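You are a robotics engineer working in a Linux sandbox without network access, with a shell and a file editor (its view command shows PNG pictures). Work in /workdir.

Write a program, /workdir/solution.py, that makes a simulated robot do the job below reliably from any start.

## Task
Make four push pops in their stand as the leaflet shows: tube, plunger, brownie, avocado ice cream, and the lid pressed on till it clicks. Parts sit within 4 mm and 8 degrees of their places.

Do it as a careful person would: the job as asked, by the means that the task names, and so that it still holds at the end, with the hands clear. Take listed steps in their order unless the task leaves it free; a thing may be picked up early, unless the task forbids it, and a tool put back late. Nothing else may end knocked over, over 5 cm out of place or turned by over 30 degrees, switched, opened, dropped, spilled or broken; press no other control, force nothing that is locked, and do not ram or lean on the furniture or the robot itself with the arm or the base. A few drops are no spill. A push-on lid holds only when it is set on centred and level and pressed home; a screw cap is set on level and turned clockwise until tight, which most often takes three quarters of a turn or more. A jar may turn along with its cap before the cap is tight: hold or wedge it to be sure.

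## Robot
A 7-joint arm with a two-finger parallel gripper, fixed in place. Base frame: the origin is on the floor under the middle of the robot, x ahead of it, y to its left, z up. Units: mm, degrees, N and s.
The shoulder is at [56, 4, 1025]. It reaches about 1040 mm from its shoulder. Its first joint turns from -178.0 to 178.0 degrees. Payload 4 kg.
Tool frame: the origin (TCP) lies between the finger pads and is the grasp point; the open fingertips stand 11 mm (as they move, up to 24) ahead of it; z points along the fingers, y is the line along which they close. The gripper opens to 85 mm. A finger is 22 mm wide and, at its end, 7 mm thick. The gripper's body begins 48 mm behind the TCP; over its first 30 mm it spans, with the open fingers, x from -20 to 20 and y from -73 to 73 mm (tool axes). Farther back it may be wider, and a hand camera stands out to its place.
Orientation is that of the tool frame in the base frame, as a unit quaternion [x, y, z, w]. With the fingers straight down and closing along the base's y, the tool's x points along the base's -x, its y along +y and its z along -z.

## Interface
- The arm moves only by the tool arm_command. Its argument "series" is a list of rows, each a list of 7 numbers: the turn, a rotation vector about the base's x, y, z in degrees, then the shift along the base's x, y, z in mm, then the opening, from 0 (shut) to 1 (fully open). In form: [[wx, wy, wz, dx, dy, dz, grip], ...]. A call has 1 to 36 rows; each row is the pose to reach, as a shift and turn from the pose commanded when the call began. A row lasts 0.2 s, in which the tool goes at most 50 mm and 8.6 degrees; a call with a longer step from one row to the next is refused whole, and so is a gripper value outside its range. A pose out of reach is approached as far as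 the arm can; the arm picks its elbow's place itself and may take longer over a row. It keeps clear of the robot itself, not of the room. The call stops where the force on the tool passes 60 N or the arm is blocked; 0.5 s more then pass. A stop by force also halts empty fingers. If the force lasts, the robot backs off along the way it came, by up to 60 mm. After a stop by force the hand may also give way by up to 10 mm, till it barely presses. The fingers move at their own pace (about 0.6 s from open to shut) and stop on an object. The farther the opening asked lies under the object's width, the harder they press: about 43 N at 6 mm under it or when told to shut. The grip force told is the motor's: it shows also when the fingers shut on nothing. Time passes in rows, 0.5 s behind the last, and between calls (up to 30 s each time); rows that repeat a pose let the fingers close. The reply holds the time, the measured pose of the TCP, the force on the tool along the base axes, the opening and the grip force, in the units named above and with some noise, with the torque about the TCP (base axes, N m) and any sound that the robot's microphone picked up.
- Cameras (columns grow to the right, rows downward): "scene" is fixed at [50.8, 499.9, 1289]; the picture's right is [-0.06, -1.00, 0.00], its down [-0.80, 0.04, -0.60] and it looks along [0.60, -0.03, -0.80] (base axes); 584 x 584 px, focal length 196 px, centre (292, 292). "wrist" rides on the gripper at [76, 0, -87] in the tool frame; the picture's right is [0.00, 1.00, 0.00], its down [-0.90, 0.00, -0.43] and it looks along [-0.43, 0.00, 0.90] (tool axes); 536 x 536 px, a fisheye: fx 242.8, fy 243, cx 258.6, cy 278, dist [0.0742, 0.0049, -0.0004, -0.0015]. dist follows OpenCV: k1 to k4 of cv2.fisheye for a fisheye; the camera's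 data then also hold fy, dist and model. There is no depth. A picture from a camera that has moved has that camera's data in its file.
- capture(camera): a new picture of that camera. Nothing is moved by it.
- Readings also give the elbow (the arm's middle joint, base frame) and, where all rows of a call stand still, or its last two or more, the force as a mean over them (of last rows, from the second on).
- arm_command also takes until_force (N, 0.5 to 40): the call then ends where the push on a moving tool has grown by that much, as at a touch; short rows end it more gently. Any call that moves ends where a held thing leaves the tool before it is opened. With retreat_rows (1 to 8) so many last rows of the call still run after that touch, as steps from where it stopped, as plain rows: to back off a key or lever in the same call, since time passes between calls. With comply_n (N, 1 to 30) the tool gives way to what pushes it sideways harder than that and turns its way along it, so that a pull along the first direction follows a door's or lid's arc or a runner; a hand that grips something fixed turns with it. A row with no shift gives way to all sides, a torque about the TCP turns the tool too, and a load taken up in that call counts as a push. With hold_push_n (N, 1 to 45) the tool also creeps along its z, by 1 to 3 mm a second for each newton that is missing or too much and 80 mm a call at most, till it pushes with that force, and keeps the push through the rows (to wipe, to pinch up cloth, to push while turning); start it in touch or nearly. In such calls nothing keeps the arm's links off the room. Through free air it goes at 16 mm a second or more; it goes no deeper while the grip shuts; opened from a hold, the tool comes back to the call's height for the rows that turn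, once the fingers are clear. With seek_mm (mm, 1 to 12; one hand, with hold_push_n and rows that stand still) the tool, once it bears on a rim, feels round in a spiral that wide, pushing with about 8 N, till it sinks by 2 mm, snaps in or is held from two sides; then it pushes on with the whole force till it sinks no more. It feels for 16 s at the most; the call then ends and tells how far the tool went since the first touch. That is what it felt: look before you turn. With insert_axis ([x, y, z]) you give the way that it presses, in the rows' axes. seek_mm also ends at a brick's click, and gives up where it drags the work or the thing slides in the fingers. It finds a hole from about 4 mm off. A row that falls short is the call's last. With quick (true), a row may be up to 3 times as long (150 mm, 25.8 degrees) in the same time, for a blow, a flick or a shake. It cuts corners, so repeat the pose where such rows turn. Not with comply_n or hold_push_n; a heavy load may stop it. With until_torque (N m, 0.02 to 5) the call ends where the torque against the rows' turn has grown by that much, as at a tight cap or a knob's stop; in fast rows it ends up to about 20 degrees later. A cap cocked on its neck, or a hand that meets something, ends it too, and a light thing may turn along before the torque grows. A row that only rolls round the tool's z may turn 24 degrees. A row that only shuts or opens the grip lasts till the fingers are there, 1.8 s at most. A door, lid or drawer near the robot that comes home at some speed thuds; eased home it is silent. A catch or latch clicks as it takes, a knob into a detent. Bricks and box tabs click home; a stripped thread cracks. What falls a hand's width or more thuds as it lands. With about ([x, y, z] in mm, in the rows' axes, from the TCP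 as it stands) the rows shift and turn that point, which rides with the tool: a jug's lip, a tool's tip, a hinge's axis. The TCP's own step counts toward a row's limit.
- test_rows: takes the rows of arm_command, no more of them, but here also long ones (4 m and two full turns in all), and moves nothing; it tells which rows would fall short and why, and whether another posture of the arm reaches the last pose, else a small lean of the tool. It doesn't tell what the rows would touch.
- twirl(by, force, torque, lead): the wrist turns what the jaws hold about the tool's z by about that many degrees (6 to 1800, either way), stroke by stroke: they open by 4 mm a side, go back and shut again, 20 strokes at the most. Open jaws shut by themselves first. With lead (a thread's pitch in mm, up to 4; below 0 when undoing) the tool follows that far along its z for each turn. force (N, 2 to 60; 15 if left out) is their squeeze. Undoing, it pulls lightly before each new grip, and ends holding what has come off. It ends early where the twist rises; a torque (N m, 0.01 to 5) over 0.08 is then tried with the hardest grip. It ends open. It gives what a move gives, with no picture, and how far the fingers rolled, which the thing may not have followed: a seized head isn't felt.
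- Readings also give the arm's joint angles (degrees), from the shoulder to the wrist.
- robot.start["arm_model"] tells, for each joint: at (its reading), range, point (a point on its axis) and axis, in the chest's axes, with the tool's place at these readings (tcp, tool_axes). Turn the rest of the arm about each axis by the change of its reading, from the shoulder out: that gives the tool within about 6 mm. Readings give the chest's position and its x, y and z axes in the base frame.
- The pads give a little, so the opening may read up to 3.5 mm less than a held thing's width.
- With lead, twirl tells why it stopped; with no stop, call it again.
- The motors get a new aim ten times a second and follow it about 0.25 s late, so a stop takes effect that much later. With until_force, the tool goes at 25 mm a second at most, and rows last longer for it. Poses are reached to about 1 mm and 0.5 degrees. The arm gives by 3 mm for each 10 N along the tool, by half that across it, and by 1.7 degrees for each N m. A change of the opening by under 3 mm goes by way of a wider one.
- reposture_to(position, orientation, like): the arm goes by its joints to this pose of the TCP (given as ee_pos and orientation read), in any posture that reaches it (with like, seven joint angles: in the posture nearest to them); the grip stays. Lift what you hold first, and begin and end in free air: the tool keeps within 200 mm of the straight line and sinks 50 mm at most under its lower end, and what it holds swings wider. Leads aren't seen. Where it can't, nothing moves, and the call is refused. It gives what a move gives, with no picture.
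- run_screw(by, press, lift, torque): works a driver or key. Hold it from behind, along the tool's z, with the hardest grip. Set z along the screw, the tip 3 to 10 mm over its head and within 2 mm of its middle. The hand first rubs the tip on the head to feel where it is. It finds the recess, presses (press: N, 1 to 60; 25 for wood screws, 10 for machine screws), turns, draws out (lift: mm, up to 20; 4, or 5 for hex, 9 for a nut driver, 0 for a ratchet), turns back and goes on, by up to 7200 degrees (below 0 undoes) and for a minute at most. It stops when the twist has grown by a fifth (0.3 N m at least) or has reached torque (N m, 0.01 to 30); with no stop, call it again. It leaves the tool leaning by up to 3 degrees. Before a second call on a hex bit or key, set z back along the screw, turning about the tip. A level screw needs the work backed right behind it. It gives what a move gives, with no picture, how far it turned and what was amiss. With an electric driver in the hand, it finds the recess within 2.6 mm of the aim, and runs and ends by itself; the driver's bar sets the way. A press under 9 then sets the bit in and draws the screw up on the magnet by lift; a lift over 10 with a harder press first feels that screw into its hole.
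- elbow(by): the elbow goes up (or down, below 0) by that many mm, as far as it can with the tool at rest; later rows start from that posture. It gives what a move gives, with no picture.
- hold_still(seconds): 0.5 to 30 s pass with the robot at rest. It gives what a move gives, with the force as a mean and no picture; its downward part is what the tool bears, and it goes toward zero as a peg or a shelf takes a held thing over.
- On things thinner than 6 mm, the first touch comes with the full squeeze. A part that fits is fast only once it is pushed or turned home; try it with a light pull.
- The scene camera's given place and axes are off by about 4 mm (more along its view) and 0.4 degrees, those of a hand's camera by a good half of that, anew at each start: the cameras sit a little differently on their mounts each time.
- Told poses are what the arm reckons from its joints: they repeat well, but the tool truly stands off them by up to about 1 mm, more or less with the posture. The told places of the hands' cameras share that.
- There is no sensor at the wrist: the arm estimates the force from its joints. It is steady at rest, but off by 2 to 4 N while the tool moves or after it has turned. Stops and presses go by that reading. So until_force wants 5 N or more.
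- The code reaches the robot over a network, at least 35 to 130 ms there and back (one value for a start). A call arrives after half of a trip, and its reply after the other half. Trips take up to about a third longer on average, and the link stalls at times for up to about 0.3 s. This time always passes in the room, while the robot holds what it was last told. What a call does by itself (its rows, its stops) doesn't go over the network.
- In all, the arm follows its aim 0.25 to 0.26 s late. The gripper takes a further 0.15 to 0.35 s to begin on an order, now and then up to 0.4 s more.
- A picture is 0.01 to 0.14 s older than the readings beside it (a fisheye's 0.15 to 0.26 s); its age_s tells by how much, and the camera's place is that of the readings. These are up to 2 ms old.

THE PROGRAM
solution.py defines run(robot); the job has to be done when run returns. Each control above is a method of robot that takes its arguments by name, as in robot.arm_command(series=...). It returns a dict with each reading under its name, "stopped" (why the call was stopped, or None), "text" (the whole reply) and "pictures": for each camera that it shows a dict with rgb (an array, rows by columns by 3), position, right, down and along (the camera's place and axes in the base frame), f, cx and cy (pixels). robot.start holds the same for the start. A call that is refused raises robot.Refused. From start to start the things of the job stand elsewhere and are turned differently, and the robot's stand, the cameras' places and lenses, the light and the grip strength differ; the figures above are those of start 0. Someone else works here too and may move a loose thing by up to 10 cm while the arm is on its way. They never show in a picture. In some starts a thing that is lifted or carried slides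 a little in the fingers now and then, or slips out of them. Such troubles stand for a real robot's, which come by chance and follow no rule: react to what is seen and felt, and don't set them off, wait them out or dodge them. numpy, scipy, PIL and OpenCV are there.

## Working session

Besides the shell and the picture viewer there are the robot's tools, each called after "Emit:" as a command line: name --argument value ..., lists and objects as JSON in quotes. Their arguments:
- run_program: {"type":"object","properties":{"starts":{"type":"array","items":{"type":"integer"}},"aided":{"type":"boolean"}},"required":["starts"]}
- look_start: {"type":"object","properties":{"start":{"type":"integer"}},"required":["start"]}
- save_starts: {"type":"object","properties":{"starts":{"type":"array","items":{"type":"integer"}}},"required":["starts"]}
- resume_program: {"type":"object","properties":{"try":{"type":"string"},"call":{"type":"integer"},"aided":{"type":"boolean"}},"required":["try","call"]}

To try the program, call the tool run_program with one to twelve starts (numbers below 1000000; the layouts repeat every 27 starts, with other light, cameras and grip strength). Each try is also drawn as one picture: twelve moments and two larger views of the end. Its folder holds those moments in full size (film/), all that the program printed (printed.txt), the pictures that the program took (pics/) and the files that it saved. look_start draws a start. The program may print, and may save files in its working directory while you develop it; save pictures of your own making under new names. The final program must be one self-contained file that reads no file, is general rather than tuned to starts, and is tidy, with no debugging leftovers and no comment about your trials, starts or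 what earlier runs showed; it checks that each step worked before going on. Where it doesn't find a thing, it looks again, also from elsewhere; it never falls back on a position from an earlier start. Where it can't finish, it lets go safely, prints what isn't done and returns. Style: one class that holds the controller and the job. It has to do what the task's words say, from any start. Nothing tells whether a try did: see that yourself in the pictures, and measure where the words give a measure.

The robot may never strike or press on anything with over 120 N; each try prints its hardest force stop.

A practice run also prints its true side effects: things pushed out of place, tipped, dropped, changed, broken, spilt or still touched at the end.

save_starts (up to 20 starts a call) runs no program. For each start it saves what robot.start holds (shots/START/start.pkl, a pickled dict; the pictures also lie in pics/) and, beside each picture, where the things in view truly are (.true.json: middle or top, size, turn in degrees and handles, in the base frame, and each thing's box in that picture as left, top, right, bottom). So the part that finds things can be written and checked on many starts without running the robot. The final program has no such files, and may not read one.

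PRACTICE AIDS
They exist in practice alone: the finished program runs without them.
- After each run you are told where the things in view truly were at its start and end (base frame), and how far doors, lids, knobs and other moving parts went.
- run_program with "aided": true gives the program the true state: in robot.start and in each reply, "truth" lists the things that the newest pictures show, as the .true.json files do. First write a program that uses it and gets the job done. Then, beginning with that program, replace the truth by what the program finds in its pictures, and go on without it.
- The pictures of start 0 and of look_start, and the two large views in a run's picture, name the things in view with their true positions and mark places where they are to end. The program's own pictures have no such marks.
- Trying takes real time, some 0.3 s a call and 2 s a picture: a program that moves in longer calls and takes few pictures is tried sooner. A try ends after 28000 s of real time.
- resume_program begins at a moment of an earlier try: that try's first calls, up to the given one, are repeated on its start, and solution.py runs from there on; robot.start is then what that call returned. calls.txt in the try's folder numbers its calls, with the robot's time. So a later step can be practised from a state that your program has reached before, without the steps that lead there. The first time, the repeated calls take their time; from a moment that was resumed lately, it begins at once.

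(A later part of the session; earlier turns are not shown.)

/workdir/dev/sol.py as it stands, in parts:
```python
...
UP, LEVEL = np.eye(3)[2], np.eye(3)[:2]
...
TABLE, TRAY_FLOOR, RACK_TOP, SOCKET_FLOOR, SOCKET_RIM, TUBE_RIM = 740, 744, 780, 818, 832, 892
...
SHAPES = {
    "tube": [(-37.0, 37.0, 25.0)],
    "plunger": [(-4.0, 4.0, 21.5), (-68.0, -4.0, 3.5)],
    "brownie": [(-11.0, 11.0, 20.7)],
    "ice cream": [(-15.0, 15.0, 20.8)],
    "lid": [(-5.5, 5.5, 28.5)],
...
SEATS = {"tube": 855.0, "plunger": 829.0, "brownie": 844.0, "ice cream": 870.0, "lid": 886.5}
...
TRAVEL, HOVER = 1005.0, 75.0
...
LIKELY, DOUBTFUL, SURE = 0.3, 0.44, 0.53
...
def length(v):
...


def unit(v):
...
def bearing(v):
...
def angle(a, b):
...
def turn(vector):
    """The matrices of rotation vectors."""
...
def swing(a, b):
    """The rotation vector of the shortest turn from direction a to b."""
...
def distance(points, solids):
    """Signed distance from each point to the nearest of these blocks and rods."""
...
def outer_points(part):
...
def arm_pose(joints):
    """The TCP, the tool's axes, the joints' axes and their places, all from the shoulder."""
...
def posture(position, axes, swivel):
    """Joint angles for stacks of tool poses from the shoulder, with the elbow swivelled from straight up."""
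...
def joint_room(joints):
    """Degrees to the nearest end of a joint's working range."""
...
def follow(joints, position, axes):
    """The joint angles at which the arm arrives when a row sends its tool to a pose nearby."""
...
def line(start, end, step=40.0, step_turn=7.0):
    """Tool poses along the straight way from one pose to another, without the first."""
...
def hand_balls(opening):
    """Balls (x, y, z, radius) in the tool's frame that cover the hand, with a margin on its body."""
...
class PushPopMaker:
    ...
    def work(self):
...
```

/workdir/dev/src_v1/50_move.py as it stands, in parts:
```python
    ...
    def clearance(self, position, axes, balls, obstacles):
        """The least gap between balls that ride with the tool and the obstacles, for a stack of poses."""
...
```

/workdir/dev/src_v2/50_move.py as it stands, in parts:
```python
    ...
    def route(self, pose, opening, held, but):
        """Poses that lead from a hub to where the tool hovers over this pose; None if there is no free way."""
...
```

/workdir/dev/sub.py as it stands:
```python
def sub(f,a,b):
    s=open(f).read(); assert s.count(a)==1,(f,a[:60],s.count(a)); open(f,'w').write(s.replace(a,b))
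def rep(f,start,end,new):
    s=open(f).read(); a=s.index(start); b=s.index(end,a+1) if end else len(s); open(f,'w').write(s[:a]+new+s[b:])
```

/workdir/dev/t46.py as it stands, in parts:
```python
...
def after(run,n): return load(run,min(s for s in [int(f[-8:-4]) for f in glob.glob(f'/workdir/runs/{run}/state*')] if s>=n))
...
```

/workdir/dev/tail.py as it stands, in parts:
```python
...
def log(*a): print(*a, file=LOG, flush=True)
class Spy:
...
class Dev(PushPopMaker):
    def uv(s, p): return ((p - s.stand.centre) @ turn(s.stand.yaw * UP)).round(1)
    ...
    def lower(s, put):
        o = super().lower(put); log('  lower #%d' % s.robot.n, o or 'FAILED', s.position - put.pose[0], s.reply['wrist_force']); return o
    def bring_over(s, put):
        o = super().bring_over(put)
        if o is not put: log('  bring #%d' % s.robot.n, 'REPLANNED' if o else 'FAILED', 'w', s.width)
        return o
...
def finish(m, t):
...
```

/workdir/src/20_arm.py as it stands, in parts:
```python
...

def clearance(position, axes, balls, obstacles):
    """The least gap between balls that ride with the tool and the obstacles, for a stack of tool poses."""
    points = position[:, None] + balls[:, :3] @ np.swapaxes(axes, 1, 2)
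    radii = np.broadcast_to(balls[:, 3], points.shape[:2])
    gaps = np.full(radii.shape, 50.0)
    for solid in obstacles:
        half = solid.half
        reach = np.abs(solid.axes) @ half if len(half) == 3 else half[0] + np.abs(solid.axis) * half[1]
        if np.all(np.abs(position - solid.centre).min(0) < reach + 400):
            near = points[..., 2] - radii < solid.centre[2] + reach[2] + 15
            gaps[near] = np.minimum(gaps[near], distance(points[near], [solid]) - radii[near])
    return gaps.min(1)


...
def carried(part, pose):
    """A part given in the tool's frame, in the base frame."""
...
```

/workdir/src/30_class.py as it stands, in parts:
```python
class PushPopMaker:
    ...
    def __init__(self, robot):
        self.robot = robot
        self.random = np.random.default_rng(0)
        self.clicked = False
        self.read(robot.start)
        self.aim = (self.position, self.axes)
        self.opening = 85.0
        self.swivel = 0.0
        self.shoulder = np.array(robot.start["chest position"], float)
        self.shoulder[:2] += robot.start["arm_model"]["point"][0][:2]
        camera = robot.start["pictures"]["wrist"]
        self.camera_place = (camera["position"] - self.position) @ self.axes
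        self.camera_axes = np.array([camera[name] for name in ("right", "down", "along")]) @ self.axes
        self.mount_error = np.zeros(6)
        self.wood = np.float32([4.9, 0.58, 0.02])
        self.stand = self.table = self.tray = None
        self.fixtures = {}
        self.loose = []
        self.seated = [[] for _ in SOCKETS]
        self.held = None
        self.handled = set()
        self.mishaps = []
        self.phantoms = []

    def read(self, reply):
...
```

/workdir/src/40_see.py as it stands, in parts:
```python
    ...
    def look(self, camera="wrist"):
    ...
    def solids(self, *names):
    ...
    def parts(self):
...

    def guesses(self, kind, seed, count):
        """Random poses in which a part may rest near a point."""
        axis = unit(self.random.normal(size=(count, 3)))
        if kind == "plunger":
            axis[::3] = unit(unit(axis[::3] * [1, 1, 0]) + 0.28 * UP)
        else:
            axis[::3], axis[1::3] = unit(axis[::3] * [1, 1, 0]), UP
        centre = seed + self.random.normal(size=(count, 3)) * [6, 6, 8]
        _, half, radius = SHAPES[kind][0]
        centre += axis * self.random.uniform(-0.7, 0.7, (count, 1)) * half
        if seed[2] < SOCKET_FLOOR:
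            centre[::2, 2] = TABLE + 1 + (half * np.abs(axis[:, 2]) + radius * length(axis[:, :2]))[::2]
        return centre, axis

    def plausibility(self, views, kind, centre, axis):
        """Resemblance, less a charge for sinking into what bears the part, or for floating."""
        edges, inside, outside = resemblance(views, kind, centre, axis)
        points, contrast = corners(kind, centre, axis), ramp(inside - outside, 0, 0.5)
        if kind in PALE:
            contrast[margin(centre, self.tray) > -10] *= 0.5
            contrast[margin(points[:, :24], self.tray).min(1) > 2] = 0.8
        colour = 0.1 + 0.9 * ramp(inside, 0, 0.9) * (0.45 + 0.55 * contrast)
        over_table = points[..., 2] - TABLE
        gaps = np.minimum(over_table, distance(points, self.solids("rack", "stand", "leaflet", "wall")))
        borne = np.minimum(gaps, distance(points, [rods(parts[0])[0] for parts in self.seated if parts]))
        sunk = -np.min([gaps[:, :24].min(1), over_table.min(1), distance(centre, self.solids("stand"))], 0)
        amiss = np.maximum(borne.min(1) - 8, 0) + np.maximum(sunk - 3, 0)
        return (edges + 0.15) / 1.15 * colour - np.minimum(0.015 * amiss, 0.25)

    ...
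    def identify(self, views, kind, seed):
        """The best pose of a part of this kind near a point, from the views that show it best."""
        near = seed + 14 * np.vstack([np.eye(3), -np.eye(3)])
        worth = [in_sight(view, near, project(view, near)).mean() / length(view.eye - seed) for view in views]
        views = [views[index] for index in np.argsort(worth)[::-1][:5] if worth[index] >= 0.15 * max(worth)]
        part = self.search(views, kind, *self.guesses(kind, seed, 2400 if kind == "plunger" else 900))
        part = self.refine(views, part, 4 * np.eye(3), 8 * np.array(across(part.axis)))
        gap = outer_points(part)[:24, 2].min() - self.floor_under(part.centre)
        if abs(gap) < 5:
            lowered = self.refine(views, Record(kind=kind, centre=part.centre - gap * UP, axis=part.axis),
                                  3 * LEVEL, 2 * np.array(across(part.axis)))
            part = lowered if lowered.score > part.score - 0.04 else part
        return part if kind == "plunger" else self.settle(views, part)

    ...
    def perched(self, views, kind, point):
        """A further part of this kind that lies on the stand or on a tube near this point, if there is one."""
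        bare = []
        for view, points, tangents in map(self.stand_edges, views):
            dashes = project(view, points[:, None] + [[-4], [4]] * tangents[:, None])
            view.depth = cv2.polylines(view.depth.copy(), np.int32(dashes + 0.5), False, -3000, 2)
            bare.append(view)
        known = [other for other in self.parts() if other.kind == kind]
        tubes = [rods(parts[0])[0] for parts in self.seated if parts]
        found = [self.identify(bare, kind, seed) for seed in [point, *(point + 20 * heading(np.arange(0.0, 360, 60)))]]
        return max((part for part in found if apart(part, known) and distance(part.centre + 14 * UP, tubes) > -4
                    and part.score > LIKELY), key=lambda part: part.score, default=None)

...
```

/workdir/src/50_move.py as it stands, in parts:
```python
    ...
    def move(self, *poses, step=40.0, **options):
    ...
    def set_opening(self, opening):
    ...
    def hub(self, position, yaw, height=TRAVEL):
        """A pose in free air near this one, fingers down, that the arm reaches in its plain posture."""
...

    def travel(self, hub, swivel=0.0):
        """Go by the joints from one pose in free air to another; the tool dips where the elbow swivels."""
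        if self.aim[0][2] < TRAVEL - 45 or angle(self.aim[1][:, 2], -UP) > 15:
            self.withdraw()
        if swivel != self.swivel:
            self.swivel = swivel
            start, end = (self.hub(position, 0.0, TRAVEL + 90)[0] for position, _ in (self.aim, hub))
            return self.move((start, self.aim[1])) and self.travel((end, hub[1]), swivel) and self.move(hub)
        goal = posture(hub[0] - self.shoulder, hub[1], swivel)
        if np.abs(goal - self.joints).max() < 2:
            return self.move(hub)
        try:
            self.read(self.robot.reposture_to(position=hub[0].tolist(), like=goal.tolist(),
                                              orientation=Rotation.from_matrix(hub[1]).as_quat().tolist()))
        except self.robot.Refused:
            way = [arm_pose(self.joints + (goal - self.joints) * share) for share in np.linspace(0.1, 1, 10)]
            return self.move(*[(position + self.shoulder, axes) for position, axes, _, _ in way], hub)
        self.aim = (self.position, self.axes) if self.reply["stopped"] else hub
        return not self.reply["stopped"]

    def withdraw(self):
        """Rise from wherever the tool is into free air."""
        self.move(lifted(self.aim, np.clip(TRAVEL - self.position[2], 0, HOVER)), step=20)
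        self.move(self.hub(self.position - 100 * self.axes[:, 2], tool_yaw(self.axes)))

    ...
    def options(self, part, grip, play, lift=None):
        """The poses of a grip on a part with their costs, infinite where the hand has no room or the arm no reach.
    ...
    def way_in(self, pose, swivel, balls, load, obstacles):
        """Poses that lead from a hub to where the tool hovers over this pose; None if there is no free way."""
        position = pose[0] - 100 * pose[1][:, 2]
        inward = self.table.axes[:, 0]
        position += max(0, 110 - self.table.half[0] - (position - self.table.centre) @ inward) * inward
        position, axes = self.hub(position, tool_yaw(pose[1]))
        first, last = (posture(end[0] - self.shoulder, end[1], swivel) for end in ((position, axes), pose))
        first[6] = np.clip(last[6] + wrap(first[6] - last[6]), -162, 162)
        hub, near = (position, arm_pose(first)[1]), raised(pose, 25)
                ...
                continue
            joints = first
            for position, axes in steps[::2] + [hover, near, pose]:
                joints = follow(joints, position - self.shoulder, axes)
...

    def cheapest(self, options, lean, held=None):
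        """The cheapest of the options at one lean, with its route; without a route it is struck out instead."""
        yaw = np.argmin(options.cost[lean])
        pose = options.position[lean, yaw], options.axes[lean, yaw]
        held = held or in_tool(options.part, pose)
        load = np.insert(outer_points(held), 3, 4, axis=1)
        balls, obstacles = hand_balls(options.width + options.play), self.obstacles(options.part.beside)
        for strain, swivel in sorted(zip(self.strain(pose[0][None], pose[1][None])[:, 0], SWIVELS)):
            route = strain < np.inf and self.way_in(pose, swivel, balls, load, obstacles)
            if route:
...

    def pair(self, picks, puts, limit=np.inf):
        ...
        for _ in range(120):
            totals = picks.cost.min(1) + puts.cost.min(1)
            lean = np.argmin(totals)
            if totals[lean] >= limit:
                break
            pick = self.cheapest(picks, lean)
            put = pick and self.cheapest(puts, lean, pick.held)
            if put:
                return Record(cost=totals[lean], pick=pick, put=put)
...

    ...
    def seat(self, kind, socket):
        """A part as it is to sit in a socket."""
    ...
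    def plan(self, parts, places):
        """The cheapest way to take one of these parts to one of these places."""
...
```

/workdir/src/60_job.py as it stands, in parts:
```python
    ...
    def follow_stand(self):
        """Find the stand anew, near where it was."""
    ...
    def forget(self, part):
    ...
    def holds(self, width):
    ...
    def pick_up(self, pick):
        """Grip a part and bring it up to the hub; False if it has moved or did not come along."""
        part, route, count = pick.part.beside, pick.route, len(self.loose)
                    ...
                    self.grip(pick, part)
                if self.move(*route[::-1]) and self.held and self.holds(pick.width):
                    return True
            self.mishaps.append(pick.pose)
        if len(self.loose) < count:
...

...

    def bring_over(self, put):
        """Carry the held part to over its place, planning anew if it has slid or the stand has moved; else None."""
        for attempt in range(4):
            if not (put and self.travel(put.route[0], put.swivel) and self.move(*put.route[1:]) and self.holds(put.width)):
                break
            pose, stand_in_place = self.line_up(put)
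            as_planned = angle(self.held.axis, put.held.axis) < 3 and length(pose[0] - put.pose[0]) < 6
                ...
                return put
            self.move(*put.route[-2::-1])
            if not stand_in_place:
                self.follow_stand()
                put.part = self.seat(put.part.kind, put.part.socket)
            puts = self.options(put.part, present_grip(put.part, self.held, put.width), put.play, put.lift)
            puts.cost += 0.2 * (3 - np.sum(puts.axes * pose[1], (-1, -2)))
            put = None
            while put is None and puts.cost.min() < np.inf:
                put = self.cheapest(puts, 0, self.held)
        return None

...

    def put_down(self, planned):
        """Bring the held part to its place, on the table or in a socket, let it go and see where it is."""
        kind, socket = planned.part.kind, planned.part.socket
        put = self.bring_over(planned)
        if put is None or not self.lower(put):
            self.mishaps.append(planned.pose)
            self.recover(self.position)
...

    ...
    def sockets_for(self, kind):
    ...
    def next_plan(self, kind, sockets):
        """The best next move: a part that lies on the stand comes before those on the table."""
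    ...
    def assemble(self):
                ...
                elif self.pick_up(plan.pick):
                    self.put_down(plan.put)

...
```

```bash
cd /workdir; cat > /tmp/e.py <<'E'
import sys; sys.path.insert(0,'dev')
from sub import *
f='src/40_see.py'
rep(f,'    def guesses(','    def plausibility(','''    def guesses(self, kind, seed):
        """Random poses of a part near a point; below the stand's top, most are as it would rest on the table."""
        low = seed[2] < SOCKET_FLOOR
        count = 900 if low and kind != "plunger" else 2400
        axis = unit(self.random.normal(size=(count, 3)))
        if low and kind == "plunger":
            axis[::3], axis[1::12] = unit(unit(axis[::3] * [1, 1, 0]) + 0.28 * UP), -UP
        elif low:
            axis[::3], axis[1::3] = unit(axis[::3] * [1, 1, 0]), UP
        centre = seed + self.random.normal(size=(count, 3)) * [6, 6, 8]
        _, half, radius = SHAPES[kind][0]
        if low:
            centre += axis * self.random.uniform(-0.7, 0.7, (count, 1)) * half
            centre[::2, 2] = TABLE + 1 + (half * np.abs(axis[:, 2]) + radius * length(axis[:, :2]))[::2]
        return centre, axis

''')
sub(f,'self.guesses(kind, seed, 2400 if kind == "plunger" else 900)','self.guesses(kind, seed)')
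sub(f,'''                    and part.score > LIKELY), key''','''                    and part.score > (LIKELY if kind == "tube" else SURE - 0.05)), key''')
E
python /tmp/e.py; ./build.sh; cd dev; export OMP_NUM_THREADS=1
python t47.py 018_start18 018_start9 018_start24 > /tmp/a.txt & python t47.py 018_start26 014_start5 018_start17 >/tmp/b.txt; wait; cat /tmp/a.txt /tmp/b.txt | grep -v "None \[\]"
```

```text
start18 120 tube 0 ([0.0, -76.0, 862.0], 131, 0.32) []
start18 132 tube 1 ([-11.0, -51.0, 853.0], 63, 0.44) [([-10.0, -50.0, 854.0], 63)]
start18 395 tube 1 ([-8.0, -49.0, 852.0], 110, 0.44) [([-8.0, -48.0, 853.0], 71)]
start18 419 tube 3 ([-16.0, 118.0, 853.0], 59, 0.45) [([-16.0, 118.0, 854.0], 59)]
start9 529 plunger 2 ([-0.0, 37.0, 890.0], 11, 0.7) [([4.0, 38.0, 858.0], 10)]
start24 357 tube 2 ([0.0, 38.0, 852.0], 179, 0.54) [([-0.0, 38.0, 855.0], 180)]
start24 397 tube 2 ([-0.0, 38.0, 853.0], 179, 0.54) [([-0.0, 38.0, 855.0], 180)]
start5 375 plunger 3 ([1.0, 114.0, 890.0], 11, 0.68) [([-4.0, 112.0, 858.0], 10)]
```

```bash
cd /workdir; cat > /tmp/e.py <<'E'
import sys; sys.path.insert(0,'dev')
from sub import *
sub('src/40_see.py','(LIKELY if kind == "tube" else SURE - 0.05)','(0.38 if kind == "tube" else 0.48)')
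f='src/50_move.py'
rep(f,'    def travel(','    def withdraw(','''    def travel(self, hub, swivel=0.0):
        """Go from one pose in free air to another, higher up if the elbow swivels, since the tool then dips."""
        if self.aim[0][2] < TRAVEL - 45 or angle(self.aim[1][:, 2], -UP) > 15:
            self.withdraw()
        if abs(posture(hub[0] - self.shoulder, hub[1], swivel)[2] - self.joints[2]) < 15:
            return self.reposture(hub, swivel)
        start, end = (self.hub(position, 0.0, TRAVEL + 90)[0] for position, _ in (self.aim, hub))
        return self.move((start, self.aim[1])) and self.reposture((end, hub[1]), swivel) and self.move(hub)

    def reposture(self, hub, swivel):
        goal = posture(hub[0] - self.shoulder, hub[1], swivel)
        if np.abs(goal - self.joints).max() < 2:
            return self.move(hub)
        try:
            self.read(self.robot.reposture_to(position=hub[0].tolist(), like=goal.tolist(),
                                              orientation=Rotation.from_matrix(hub[1]).as_quat().tolist()))
        except self.robot.Refused:
            way = [arm_pose(self.joints + (goal - self.joints) * share) for share in np.linspace(0.1, 1, 10)]
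            return self.move(*[(position + self.shoulder, axes) for position, axes, _, _ in way], hub)
        self.aim = (self.position, self.axes) if self.reply["stopped"] else hub
        return not self.reply["stopped"]

''')
sub('src/30_class.py','        self.swivel = 0.0\n','')
rep(f,'''            joints = first
''','    def cheapest(','''            if self.reaches(first, steps[::2] + [hover, near, pose]):
                return ways
        return None

    def reaches(self, joints, poses, spare=-2):
        """Whether rows take the arm smoothly from these joint angles through these poses."""
        for position, axes in poses:
            before, joints = joints, follow(joints, position - self.shoulder, axes)
            elbow = arm_pose(joints)[3][3] + self.shoulder
            if joint_room(joints) < spare or np.abs(joints - before).max() > 45 or distance(elbow, self.solids("wall")) < 85:
                return False
        return True

    def short_cut(self, put):
        """Poses that take the held part straight to over its place, as low as the things below allow; else None."""
        (start, start_axes), (end, end_axes) = self.aim, put.route[-1]
        bend = swing(start_axes[:, 2], end_axes[:, 2])
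        roll = bearing(end_axes[:, 0] @ turn(bend) @ start_axes)
        load, obstacles = outer_points(self.held), self.obstacles()
        balls = np.vstack([hand_balls(put.width), np.insert(load, 3, 2, axis=1)]) + [0, 0, 0, 6]
        heights = np.arange(TRAVEL + 30, TABLE + 40, -10)
        for roll in (roll, roll - 360 * np.sign(roll)):
            shares = np.linspace(0, 1, int(max(length(end - start) / 12, np.hypot(length(bend), roll) / 6)) + 2)[:, None]
            axes = turn(shares * bend) @ start_axes @ turn(shares * roll * UP)
            track = (start + shares * (end - start)) * [1, 1, 0]
            room = np.array([clearance(track + height * UP, axes, balls, obstacles) for height in heights])
            if room[0].min() < 2 or room[heights > start[2], 0].min() < -5 or room[heights > end[2], -1].min() < -5:
                continue
            free = np.minimum.accumulate(room) > np.minimum(room[0], 15) - 1
            least = np.maximum(heights[free.sum(0) - 1], TABLE + HOVER - (axes[:, 2] @ load.T).min(1))
            least[[0, -1]] = np.maximum(least[[0, -1]], [start[2], end[2]])
            track[:, 2] = (least - 15 * len(shares) * np.abs(shares - shares.T)).max(1)
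            way = [*zip(track, axes), put.route[-1]]
            if self.reaches(self.joints, way + line(way[-1], put.pose) + line(way[-1], put.route[0]), 1):
                return way
        return None

''')
sub(f,'''    def cheapest(self, options, lean, held=None):
        """The cheapest of the options at one lean, with its route; without a route it is struck out instead."""
        yaw = np.argmin(options.cost[lean])
''','''    def cheapest(self, options, lean, like, held=None):
        """The cheapest option at one lean, most like these tool axes, with its route; without one it is struck out."""
        yaw = np.argmin(options.cost[lean] - 0.02 * np.sum(options.axes[lean] * like, (-1, -2)))
''')
sub(f,'''            pick = self.cheapest(picks, lean)
            put = pick and self.cheapest(puts, lean, pick.held)
''','''            pick = self.cheapest(picks, lean, puts.axes[lean, np.argmin(puts.cost[lean])])
            put = pick and self.cheapest(puts, lean, pick.pose[1], pick.held)
''')
sub(f,'''            totals = picks.cost.min(1) + puts.cost.min(1)
''','''            totals = picks.cost.min(1) + puts.cost.min(1) + length(puts.part.centre - picks.part.centre) / 2000
''')
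f='src/60_job.py'
sub(f,'put = self.cheapest(puts, 0, self.held)','put = self.cheapest(puts, 0, 10 * pose[1], self.held)')
sub(f,'''            puts.cost += 0.2 * (3 - np.sum(puts.axes * pose[1], (-1, -2)))
''','')
sub(f,'''"""Grip a part and bring it up to the hub; False if it has moved or did not come along."""''','''"""Grip a part and lift it; False if it has moved or did not come along."""''')
sub(f,'''                if self.move(*route[::-1]) and self.held and self.holds(pick.width):
                    return True
''','''                if self.move(route[-1]) and self.held and self.holds(pick.width):
                    return True
                self.move(*route[::-1])
''')
sub(f,'''    def bring_over(self, put):
        """Carry the held part to over its place, planning anew if it has slid or the stand has moved; else None."""
        for attempt in range(4):
            if not (put and self.travel(put.route[0], put.swivel) and self.move(*put.route[1:]) and self.holds(put.width)):
                break
''','''    def carry(self, route, put):
        """Take the held part from the end of a route to over its place: straight there, or else by the hubs."""
        way = self.short_cut(put)
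        if way:
            return self.move(*way)
        return self.move(*route[::-1]) and self.travel(put.route[0], put.swivel) and self.move(*put.route[1:])

    def bring_over(self, route, put):
        """Carry the held part to over its place, planning anew if it has slid or the stand has moved; else None."""
        for attempt in range(4):
            if not (put and self.carry(route, put) and self.holds(put.width)):
                break
''')
sub(f,'''            self.move(*put.route[-2::-1])
            if not stand_in_place:
                self.follow_stand()
                put.part = self.seat(put.part.kind, put.part.socket)
''','''            route = put.route
            if not stand_in_place:
                self.move(*route[::-1])
                self.follow_stand()
                route, put.part = [self.aim], self.seat(put.part.kind, put.part.socket)
''')
sub(f,'''    def put_down(self, planned):''','''    def put_down(self, plan):''')
sub(f,'''        kind, socket = planned.part.kind, planned.part.socket
        put = self.bring_over(planned)
''','''        kind, socket = plan.put.part.kind, plan.put.part.socket
        put = self.bring_over(plan.pick.route, plan.put)
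''')
sub(f,'self.mishaps.append(planned.pose)','self.mishaps.append(plan.put.pose)')
sub(f,'self.put_down(plan.put)','self.put_down(plan)')
f='dev/tail.py'
sub(f,'''    def bring_over(s, put):
        o = super().bring_over(put)''','''    def short_cut(s, put):
        t = time.time(); o = s.way = super().short_cut(put); s.took = time.time() - t; return o
    def carry(s, route, put):
        j = s.joints; o = super().carry(route, put)
        for p, a in s.way or []: j = follow(j, p - s.shoulder, a)
        log('  carry #%d' % s.robot.n, *(['low', len(s.way), 'top', round(max(p[2] for p, a in s.way) - s.way[-1][0][2]), 'dj', np.abs(j - s.joints).max().round(), 'j3', s.joints[2]] if s.way else ['HUB']), '%.1fs' % s.took); return o
    def make_room(s, kind):
        p = super().make_room(kind); log('  NOTE make room', p and p.pick.part.kind); return p
    def bring_over(s, route, put):
        o = super().bring_over(route, put)''')
E
python /tmp/e.py; ./build.sh dev/tail.py; cd dev; export OMP_NUM_THREADS=1
cat > t48.py <<'E'
# dry run of the planner with the short cuts
from t46 import *
for run in sys.argv[1:]:
    m,view,nos=after(run,1); m.phantoms=[]; out=[]; t=time.time()
    for kind in SEATS:
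        for _ in range(9):
            if not m.sockets_for(kind): break
            p=m.next_plan(kind,m.sockets_for(kind))
            if p is None: out.append('NONE'); break
            m.forget(p.pick.part.beside); m.held=p.pick.held; m.aim=p.pick.route[-1]; j=posture(p.pick.route[0][0]-m.shoulder,p.pick.route[0][1],p.pick.swivel)
            for q in line(p.pick.route[0],m.aim): j=follow(j,q[0]-m.shoulder,q[1])
            m.joints=j; w=m.short_cut(p.put); s=p.put.part.socket
            out.append(f"{kind[0]}{'' if s is not None else '>'}{len(w) if w else 'H'}"+(f"({p.cost:.1f})" if p.cost>2 else ''))
            if s is None: m.loose.append(Record(kind=kind,centre=p.put.part.centre-1.5*UP,axis=p.put.part.axis,score=1))
            else: m.seated[s].append(Record(kind=kind,centre=p.put.part.centre,axis=UP))
    print(run[4:],' '.join(out),round(time.time()-t))
E
python t48.py 017_start7 017_start8 017_start13 017_start15 > /tmp/a.txt & python t48.py 017_start16 017_start18 017_start19 017_start20 >/tmp/b.txt; wait; cat /tmp/a.txt /tmp/b.txt
```

```text
start7 t15 t20 t25 t35 p18 p>21 p23 p>32 p29 p>37(2.3) p34 b20 b29 b58 b61 i17 i29 i40 i47 l23 l28 l35 l46 60
start8 t13 t20 t26 t33 p18 p>26(2.1) p21 p>29(2.1) p25 p>21 p30 b21 b25 b28 bH i25 i32 i42 i37 l22 l31 l34 l39 46
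start13 t14 t21 t27 t41 p16 p>36 p22 p>39(2.3) p24 p>27 p19 b19 b19 b24 b43 i23 i31 i35 i33 l17 l27 l34 l42 55
start15 t13 t14 t25 t35 p15 p>35 p21 p>27 p30 p>23 p35 b19 b34 b29 b46 i23 i30 i26 i40 l24 l31 l33 l39 50
start16 t13 t20 t26 t36 p19 p24 p>36 p21 p>32(2.1) p26 b18 b24 b21 b47 i21 i28 i38 i41 l23 l29 l37 l39 51
start18 t14 t21 t25 t34 p20 p18(3.2) p>30 p27 p>38(2.1) p32 b27 b30 b45 b38 i20 i35 i24 iH(2.6) l22 l28 l37 l41 48
start19 t14 t22 t29 t39 p19 p26 p>53 p29 p>31 p35 b30 b28 b32 b43 i17 i24 i41 i49 l23 l29 l37 l41 41
start20 t15 t20 t29 t32 p17 p19(2.4) p>22 p21 p>29 p35 b17 b25 b42 b49 i17 i26 i31 i41 l23 l29 l37 l58(3.5) 50
```

```bash
cd /workdir; cat > /tmp/e.py <<'E'
import sys; sys.path.insert(0,'dev')
from sub import *
f='src/50_move.py'
sub(f,'''        load, obstacles = outer_points(self.held), self.obstacles()
        balls = np.vstack([hand_balls(put.width), np.insert(load, 3, 2, axis=1)]) + [0, 0, 0, 6]
        heights = np.arange(TRAVEL + 30, TABLE + 40, -10)
''','''        balls = np.vstack([hand_balls(put.width), part_balls(self.held)]) + [0, 0, 0, 5]
        heights, obstacles = np.arange(TRAVEL + 30, TABLE + 40, -10), self.obstacles()
''')
sub(f,'''            least = np.maximum(heights[free.sum(0) - 1], TABLE + HOVER - (axes[:, 2] @ load.T).min(1))
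''','''            least = np.maximum(heights[free.sum(0) - 1], TABLE + 60 - (axes[:, 2] @ balls[:, :3].T - balls[:, 3]).min(1))
''')
sub(f,'''        load = np.insert(outer_points(held), 3, 4, axis=1)
''','')
sub(f,'self.way_in(pose, swivel, balls, load, obstacles)','self.way_in(pose, swivel, balls, part_balls(held), obstacles)')
sub('src/20_arm.py','def clearance(','''def part_balls(part):
    return np.insert(outer_points(part), 3, 4, axis=1)


def clearance(''')
E
python /tmp/e.py
cat > dev/exp5.py <<'E'

# practice only: let go of carried parts at random places, to exercise the recovery
class Chaos(Dev):
    def missing(s, kind): return super().missing(kind) - s.lost[kind]
    def sockets_for(s, kind): o = super().sockets_for(kind); return o if sum(p.kind == kind for p in sum(s.seated, [])) + s.lost[kind] < 4 and s.robot.n < 1500 else []
    def carry(s, route, put):
        k = put.part.kind; way = s.dice.random() < CHANCE[k] and s.short_cut(put)
        if not way: return super().carry(route, put)
        s.move(*way[:s.dice.integers(1, len(way) + 1)]); p = carried(s.held, s.aim)
        keep = s.opening; s.set_opening(put.width + 8); s.set_opening(keep); s.width = keep; s.withdraw(); s.look()
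        name = {'ice cream': 'avocado'}.get(k, k)
        new = [t for t in s.robot.truth if name in t['name'] and 'rack' not in t['name'] and all(np.linalg.norm(t['centre'] - q.centre + 32 * q.axis * (k == 'plunger')) > 12 for q in s.parts() if q.kind == k)]
        s.lost[k] = max(s.lost[k], sum(t['centre'][2] < 700 for t in new))
        log('  DROP #%d' % s.robot.n, k, 'at', s.uv(p.centre).round(), 'tilt %d' % angle(p.axis, UP), '->', ' '.join('%s/%d' % (s.uv(np.array(t['centre'])).round(), t['tilt']) for t in new))
        return False
CHANCE = {'tube': .4, 'plunger': .4, 'brownie': .35, 'ice cream': .35, 'lid': .4}
def run(robot):
    m = Chaos(Spy(robot)); t = time.time(); m.dice = np.random.default_rng(int(robot.start['pictures']['wrist']['rgb'].sum())); m.lost = dict.fromkeys(SEATS, 0)
    try: m.work()
    except Exception: log(traceback.format_exc()); print('CRASH')
    finish(m, t)
E
cat > dev/drops.sh <<'E'
#!/bin/bash
for d in /workdir/runs/$1_start*; do echo "== $(basename $d)"; grep -E "DROP|left the|END|Trace|Error|STUCK|lower.*FAILED|NONE|make room|GONE" $d/log.txt | sed 's/stopped.*measured one//; s/  */ /g; s/PLAN #[0-9]* NONE.*/NONE/; s/\. / /g; s/\.\]/]/g; s/DROP //; s/\(sc [0-9.]*\).*/\1/' | cut -c1-100 | uniq | head -${2:-24}; done
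E
chmod +x dev/drops.sh; ./build.sh dev/tail.py dev/exp5.py
```

```text
(no output)
```

Emit:
run_program --starts '[27,28,29,30,31,5]' --aided true

```text
start 27: the program ran to its end; ended at 2542 s after 1622 calls; force stops 0; side effects: none; picture: runs/020_start27/film.png
truly, at the start (base frame, mm): push pop stand middle [414.0, 414.0, 786.0], turned -45.0 degrees; push pop tube middle [109.0, 424.0, 777.0], turned 165.0 degrees; plunger middle [181.0, 492.0, 753.0], turned -7.0 degrees; brownie round middle [582.0, 32.0, 751.0], turned 164.0 degrees; avocado ice cream round middle [528.0, -17.0, 755.0], turned -22.0 degrees; push pop tube middle [324.0, 373.0, 777.0], turned 133.0 degrees; plunger middle [440.0, 527.0, 752.0], turned -30.0 degrees; brownie round middle [428.0, 269.0, 751.0], turned 154.0 degrees; avocado ice cream round middle [639.0, 90.0, 755.0], turned 28.0 degrees; push pop tube middle [266.0, 581.0, 777.0], turned 158.0 degrees; plunger middle [264.0, 213.0, 745.0], turned 119.0 degrees; brownie round middle [478.0, 153.0, 755.0], turned 107.0 degrees; avocado ice cream round middle [628.0, 228.0, 759.0], turned -37.0 degrees; push pop tube middle [367.0, 775.0, 777.0], turned 147.0 degrees; plunger middle [325.0, 166.0, 749.0], turned 137.0 degrees; brownie round middle [540.0, 187.0, 755.0], turned 29.0 degrees
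truly, at the end (base frame, mm): push pop stand middle [414.0, 414.0, 786.0], turned -45.0 degrees; push pop tube middle [469.0, 265.0, 774.0], turned -149.0 degrees; plunger middle [214.0, 586.0, 753.0], turned -47.0 degrees; brownie round middle [582.0, 32.0, 751.0], turned 164.0 degrees; avocado ice cream round middle [528.0, -17.0, 755.0], turned -22.0 degrees; push pop tube middle [387.0, 441.0, 855.0], turned 133.0 degrees; plunger middle [440.0, 527.0, 752.0], turned -30.0 degrees; brownie round middle [428.0, 269.0, 751.0], turned 154.0 degrees; avocado ice cream round middle [639.0, 90.0, 755.0], turned 28.0 degrees; push pop tube middle [333.0, 494.0, 855.0], turned 157.0 degrees; plunger middle [264.0, 213.0, 745.0], turned 119.0 degrees; brownie round middle [478.0, 153.0, 755.0], turned 107.0 degrees; avocado ice cream round middle [628.0, 228.0, 759.0], turned -37.0 degrees; push pop tube middle [243.0, 448.0, 765.0], turned -81.0 degrees; plunger middle [325.0, 166.0, 749.0], turned 137.0 degrees; brownie round middle [540.0, 187.0, 755.0], turned 29.0 degrees
Not done: push pop 1 lacks its tube, plunger, brownie, ice cream, lid.
Not done: push pop 2 lacks its tube, plunger, brownie, ice cream, lid.
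Not done: push pop 3 lacks its plunger, brownie, ice cream, lid.
Not done: push pop 4 lacks its plunger, brownie, ice cream, lid.

start 28: the program ran to its end; ended at 2476 s after 1576 calls; force stops 0; side effects: pop tube3 on the floor; picture: runs/020_start28/film.png
truly, at the start (base frame, mm): push pop stand middle [414.0, -414.0, 786.0], turned -135.0 degrees; push pop tube middle [441.0, -106.0, 777.0], turned -139.0 degrees; plunger middle [450.0, -231.0, 753.0], turned -167.0 degrees; brownie round middle [131.0, -476.0, 755.0], turned -135.0 degrees; avocado ice cream round middle [47.0, -460.0, 755.0], turned -44.0 degrees; push pop tube middle [502.0, -159.0, 777.0], turned -135.0 degrees; plunger middle [308.0, -403.0, 752.0], turned -153.0 degrees; brownie round middle [211.0, -542.0, 755.0], turned 154.0 degrees; avocado ice cream round middle [132.0, -613.0, 759.0], turned -155.0 degrees; push pop tube middle [570.0, -253.0, 777.0], turned -92.0 degrees; plunger middle [318.0, -205.0, 752.0], turned -57.0 degrees; brownie round middle [419.0, -542.0, 751.0], turned -137.0 degrees; avocado ice cream round middle [248.0, -702.0, 759.0], turned -139.0 degrees; push pop tube middle [620.0, -330.0, 777.0], turned 139.0 degrees; plunger middle [167.0, -344.0, 752.0], turned -56.0 degrees; brownie round middle [28.0, -605.0, 751.0], turned 83.0 degrees
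truly, at the end (base frame, mm): push pop stand middle [414.0, -414.0, 786.0], turned -135.0 degrees; push pop tube middle [440.0, -387.0, 855.0], turned -139.0 degrees; plunger middle [439.0, -224.0, 753.0], turned -168.0 degrees; brownie round middle [131.0, -476.0, 755.0], turned -135.0 degrees; avocado ice cream round middle [47.0, -460.0, 755.0], turned -44.0 degrees; push pop tube middle [451.0, -264.0, 768.0], turned 102.0 degrees; plunger middle [494.0, -333.0, 797.0], turned -70.0 degrees; brownie round middle [211.0, -542.0, 755.0], turned 154.0 degrees; avocado ice cream round middle [132.0, -613.0, 759.0], turned -155.0 degrees; push pop tube middle [494.0, -333.0, 855.0], turned -97.0 degrees; plunger middle [318.0, -205.0, 752.0], turned -57.0 degrees; brownie round middle [428.0, -508.0, 751.0], turned -142.0 degrees; avocado ice cream round middle [248.0, -702.0, 759.0], turned -139.0 degrees; plunger middle [440.0, -387.0, 797.0], turned -41.0 degrees; brownie round middle [28.0, -605.0, 751.0], turned 83.0 degrees; avocado ice cream round middle [175.0, -729.0, 755.0], turned 179.0 degrees
Not done: push pop 1 lacks its tube, plunger, brownie, ice cream, lid.
Not done: push pop 2 lacks its tube, plunger, brownie, ice cream, lid.
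Not done: push pop 3 lacks its brownie, ice cream, lid.
Not done: push pop 4 lacks its brownie, ice cream, lid.

start 29: the program ran to its end; ended at 2271 s after 1566 calls; force stops 0; side effects: none; picture: runs/020_start29/film.png
truly, at the start (base frame, mm): push pop stand middle [485.0, -50.0, 786.0], turned -90.0 degrees; push pop tube middle [279.0, 131.0, 777.0], turned -8.0 degrees; plunger middle [365.0, 97.0, 753.0], turned 72.0 degrees; brownie round middle [323.0, -450.0, 751.0], turned -16.0 degrees; avocado ice cream round middle [298.0, -299.0, 759.0], turned 6.0 degrees; push pop tube middle [375.0, 188.0, 777.0], turned -98.0 degrees; plunger middle [391.0, -25.0, 752.0], turned 113.0 degrees; brownie round middle [372.0, -320.0, 755.0], turned 81.0 degrees; avocado ice cream round middle [622.0, -345.0, 755.0], turned 81.0 degrees; push pop tube middle [652.0, 217.0, 777.0], turned -16.0 degrees; plunger middle [568.0, -49.0, 752.0], turned 106.0 degrees; brownie round middle [594.0, -130.0, 751.0], turned 85.0 degrees; avocado ice cream round middle [530.0, -288.0, 759.0], turned 7.0 degrees; push pop tube middle [572.0, 190.0, 777.0], turned -95.0 degrees; plunger middle [292.0, -147.0, 770.0], turned 115.0 degrees; brownie round middle [447.0, -428.0, 751.0], turned 156.0 degrees
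truly, at the end (base frame, mm): push pop stand middle [485.0, -50.0, 786.0], turned -90.0 degrees; push pop tube middle [485.0, -88.0, 855.0], turned 8.0 degrees; plunger middle [485.0, 64.0, 797.0], turned -86.0 degrees; brownie round middle [485.0, -13.0, 844.0], turned -6.0 degrees; avocado ice cream round middle [484.0, -89.0, 870.0], turned 21.0 degrees; push pop tube middle [484.0, 64.0, 855.0], turned -97.0 degrees; brownie round middle [485.0, 65.0, 844.0], turned -176.0 degrees; avocado ice cream round middle [485.0, -164.0, 870.0], turned 95.0 degrees; push pop tube middle [485.0, -12.0, 855.0], turned -15.0 degrees; brownie round middle [485.0, -164.0, 844.0], turned 77.0 degrees; avocado ice cream round middle [485.0, -12.0, 870.0], turned 9.0 degrees; push pop tube middle [486.0, -164.0, 855.0], turned 91.0 degrees; brownie round middle [484.0, -88.0, 844.0], turned 151.0 degrees; avocado ice cream round middle [483.0, 65.0, 870.0], turned 173.0 degrees; push pop lid middle [299.0, 209.0, 749.0], turned -89.0 degrees; push pop lid middle [485.0, -12.0, 890.0], turned -90.0 degrees
Not done: push pop 1 lacks its lid.
Not done: push pop 2 lacks its lid.

start 30: the program ran to its end; ended at 2118 s after 1529 calls; force stops 0; side effects: pop cake3 on the floor; picture: runs/020_start30/film.png
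truly, at the start (base frame, mm): push pop stand middle [535.0, -200.0, 786.0], turned -90.0 degrees; push pop tube middle [291.0, -19.0, 777.0], turned -105.0 degrees; plunger middle [298.0, -253.0, 752.0], turned 27.0 degrees; brownie round middle [306.0, -354.0, 751.0], turned -102.0 degrees; avocado ice cream round middle [423.0, -602.0, 755.0], turned -31.0 degrees; push pop tube middle [398.0, -13.0, 777.0], turned -17.0 degrees; plunger middle [436.0, -133.0, 752.0], turned -8.0 degrees; brownie round middle [452.0, -505.0, 755.0], turned 120.0 degrees; avocado ice cream round middle [353.0, -586.0, 755.0], turned 100.0 degrees; push pop tube middle [477.0, 14.0, 777.0], turned -102.0 degrees; plunger middle [439.0, -272.0, 752.0], turned 95.0 degrees; brownie round middle [649.0, -303.0, 751.0], turned -49.0 degrees; avocado ice cream round middle [519.0, -481.0, 759.0], turned 72.0 degrees; push pop tube middle [595.0, 22.0, 777.0], turned -92.0 degrees; plunger middle [380.0, -309.0, 780.0], turned -90.0 degrees; brownie round middle [733.0, -444.0, 751.0], turned -161.0 degrees
truly, at the end (base frame, mm): push pop stand middle [535.0, -200.0, 786.0], turned -90.0 degrees; push pop tube middle [536.0, -238.0, 855.0], turned -135.0 degrees; plunger middle [512.0, -53.0, 832.0], turned -12.0 degrees; brownie round middle [535.0, -238.0, 844.0], turned -107.0 degrees; avocado ice cream round middle [423.0, -602.0, 755.0], turned -31.0 degrees; push pop tube middle [535.0, -162.0, 855.0], turned -19.0 degrees; plunger middle [536.0, -238.0, 797.0], turned -17.0 degrees; brownie round middle [535.0, -314.0, 844.0], turned 109.0 degrees; avocado ice cream round middle [534.0, -163.0, 870.0], turned -27.0 degrees; push pop tube middle [544.0, -96.0, 853.0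], turned -128.0 degrees; plunger middle [535.0, -163.0, 797.0], turned 179.0 degrees; brownie round middle [536.0, -163.0, 844.0], turned -52.0 degrees; avocado ice cream round middle [535.0, -314.0, 870.0], turned 76.0 degrees; push pop tube middle [535.0, -314.0, 855.0], turned 170.0 degrees; plunger middle [535.0, -314.0, 797.0], turned -88.0 degrees; brownie round middle [95.0, -357.0, 21.0], turned 73.0 degrees
Not done: push pop 1 lacks its lid.
Not done: push pop 2 lacks its lid.
Not done: push pop 3 lacks its lid.
Not done: push pop 4 lacks its brownie, ice cream, lid.

start 31: the program ran to its end; ended at 2308 s after 1587 calls; force stops 0; side effects: pop lid0 on the floor; pop plunger1 on the floor; picture: runs/020_start31/film.png
truly, at the start (base frame, mm): push pop stand middle [435.0, -200.0, 786.0], turned -90.0 degrees; push pop tube middle [237.0, 8.0, 777.0], turned -94.0 degrees; plunger middle [213.0, -133.0, 752.0], turned -176.0 degrees; brownie round middle [413.0, -458.0, 755.0], turned 108.0 degrees; avocado ice cream round middle [282.0, -586.0, 755.0], turned 117.0 degrees; push pop tube middle [342.0, 13.0, 777.0], turned -77.0 degrees; plunger middle [229.0, -184.0, 752.0], turned -43.0 degrees; brownie round middle [539.0, -338.0, 751.0], turned -119.0 degrees; avocado ice cream round middle [435.0, -529.0, 759.0], turned 8.0 degrees; push pop tube middle [443.0, 94.0, 777.0], turned -175.0 degrees; plunger middle [279.0, -90.0, 780.0], turned -63.0 degrees; brownie round middle [343.0, -202.0, 751.0], turned -84.0 degrees; avocado ice cream round middle [412.0, -589.0, 755.0], turned -98.0 degrees; push pop tube middle [448.0, 9.0, 777.0], turned -91.0 degrees; plunger middle [319.0, -357.0, 752.0], turned 142.0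 degrees; brownie round middle [522.0, -492.0, 755.0], turned 66.0 degrees
truly, at the end (base frame, mm): push pop stand middle [435.0, -200.0, 786.0], turned -90.0 degrees; push pop tube middle [435.0, -313.0, 855.0], turned -42.0 degrees; brownie round middle [434.0, -85.0, 844.0], turned 112.0 degrees; avocado ice cream round middle [434.0, -161.0, 870.0], turned 125.0 degrees; push pop tube middle [436.0, -238.0, 855.0], turned -114.0 degrees; brownie round middle [435.0, -161.0, 844.0], turned -117.0 degrees; avocado ice cream round middle [435.0, -238.0, 870.0], turned 14.0 degrees; push pop tube middle [435.0, -161.0, 855.0], turned -172.0 degrees; brownie round middle [436.0, -238.0, 844.0], turned -91.0 degrees; push pop tube middle [435.0, -86.0, 855.0], turned -90.0 degrees; plunger middle [434.0, -162.0, 797.0], turned 137.0 degrees; brownie round middle [522.0, -492.0, 755.0], turned 66.0 degrees; push pop lid middle [435.0, -161.0, 890.0], turned -127.0 degrees; push pop lid middle [320.0, 16.0, 749.0], turned 7.0 degrees; push pop lid middle [435.0, -86.0, 890.0], turned -70.0 degrees; plunger rack middle [280.0, -200.0, 760.0], turned -90.0 degrees
Not done: push pop 1 lacks its plunger, brownie, ice cream, lid.
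Not done: push pop 2 lacks its lid.

start 5: the program ran to its end; ended at 2373 s after 1578 calls; force stops 0; side effects: pop plunger3 on the floor; picture: runs/020_start5/film.png
truly, at the start (base frame, mm): push pop stand middle [520.0, 308.0, 786.0], turned -45.0 degrees; push pop tube middle [241.0, 317.0, 777.0], turned -23.0 degrees; plunger middle [322.0, 285.0, 780.0], turned -46.0 degrees; brownie round middle [627.0, 56.0, 755.0], turned 100.0 degrees; avocado ice cream round middle [516.0, 180.0, 755.0], turned 42.0 degrees; push pop tube middle [470.0, 632.0, 777.0], turned 32.0 degrees; plunger middle [372.0, 232.0, 780.0], turned -46.0 degrees; brownie round middle [855.0, 257.0, 751.0], turned -164.0 degrees; avocado ice cream round middle [706.0, 134.0, 759.0], turned 66.0 degrees; push pop tube middle [347.0, 463.0, 777.0], turned -97.0 degrees; plunger middle [382.0, 165.0, 770.0], turned -72.0 degrees; brownie round middle [563.0, -56.0, 751.0], turned 48.0 degrees; avocado ice cream round middle [667.0, -101.0, 755.0], turned 110.0 degrees; push pop tube middle [524.0, 436.0, 777.0], turned 58.0 degrees; plunger middle [344.0, 352.0, 752.0], turned 59.0 degrees; brownie round middle [882.0, 150.0, 751.0], turned 144.0 degrees
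truly, at the end (base frame, mm): push pop stand middle [520.0, 308.0, 786.0], turned -45.0 degrees; push pop tube middle [493.0, 335.0, 855.0], turned -23.0 degrees; plunger middle [291.0, 423.0, 776.0], turned -61.0 degrees; brownie round middle [627.0, 56.0, 755.0], turned 100.0 degrees; avocado ice cream round middle [519.0, 180.0, 755.0], turned 37.0 degrees; push pop tube middle [546.0, 281.0, 855.0], turned 18.0 degrees; plunger middle [522.0, 422.0, 753.0], turned 68.0 degrees; brownie round middle [855.0, 257.0, 751.0], turned -164.0 degrees; avocado ice cream round middle [706.0, 134.0, 759.0], turned 66.0 degrees; push pop tube middle [568.0, 432.0, 765.0], turned 50.0 degrees; plunger middle [454.0, 465.0, 752.0], turned 83.0 degrees; brownie round middle [563.0, -56.0, 751.0], turned 48.0 degrees; avocado ice cream round middle [667.0, -101.0, 755.0], turned 110.0 degrees; push pop tube middle [452.0, 393.0, 853.0], turned 87.0 degrees; plunger middle [-438.0, -24.0, 13.0], turned 68.0 degrees; brownie round middle [882.0, 150.0, 751.0], turned 144.0 degrees
Not done: push pop 1 lacks its tube, plunger, brownie, ice cream, lid.
Not done: push pop 2 lacks its plunger, brownie, ice cream, lid.
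Not done: push pop 3 lacks its plunger, brownie, ice cream, lid.
Not done: push pop 4 lacks its plunger, brownie, ice cream, lid.
```

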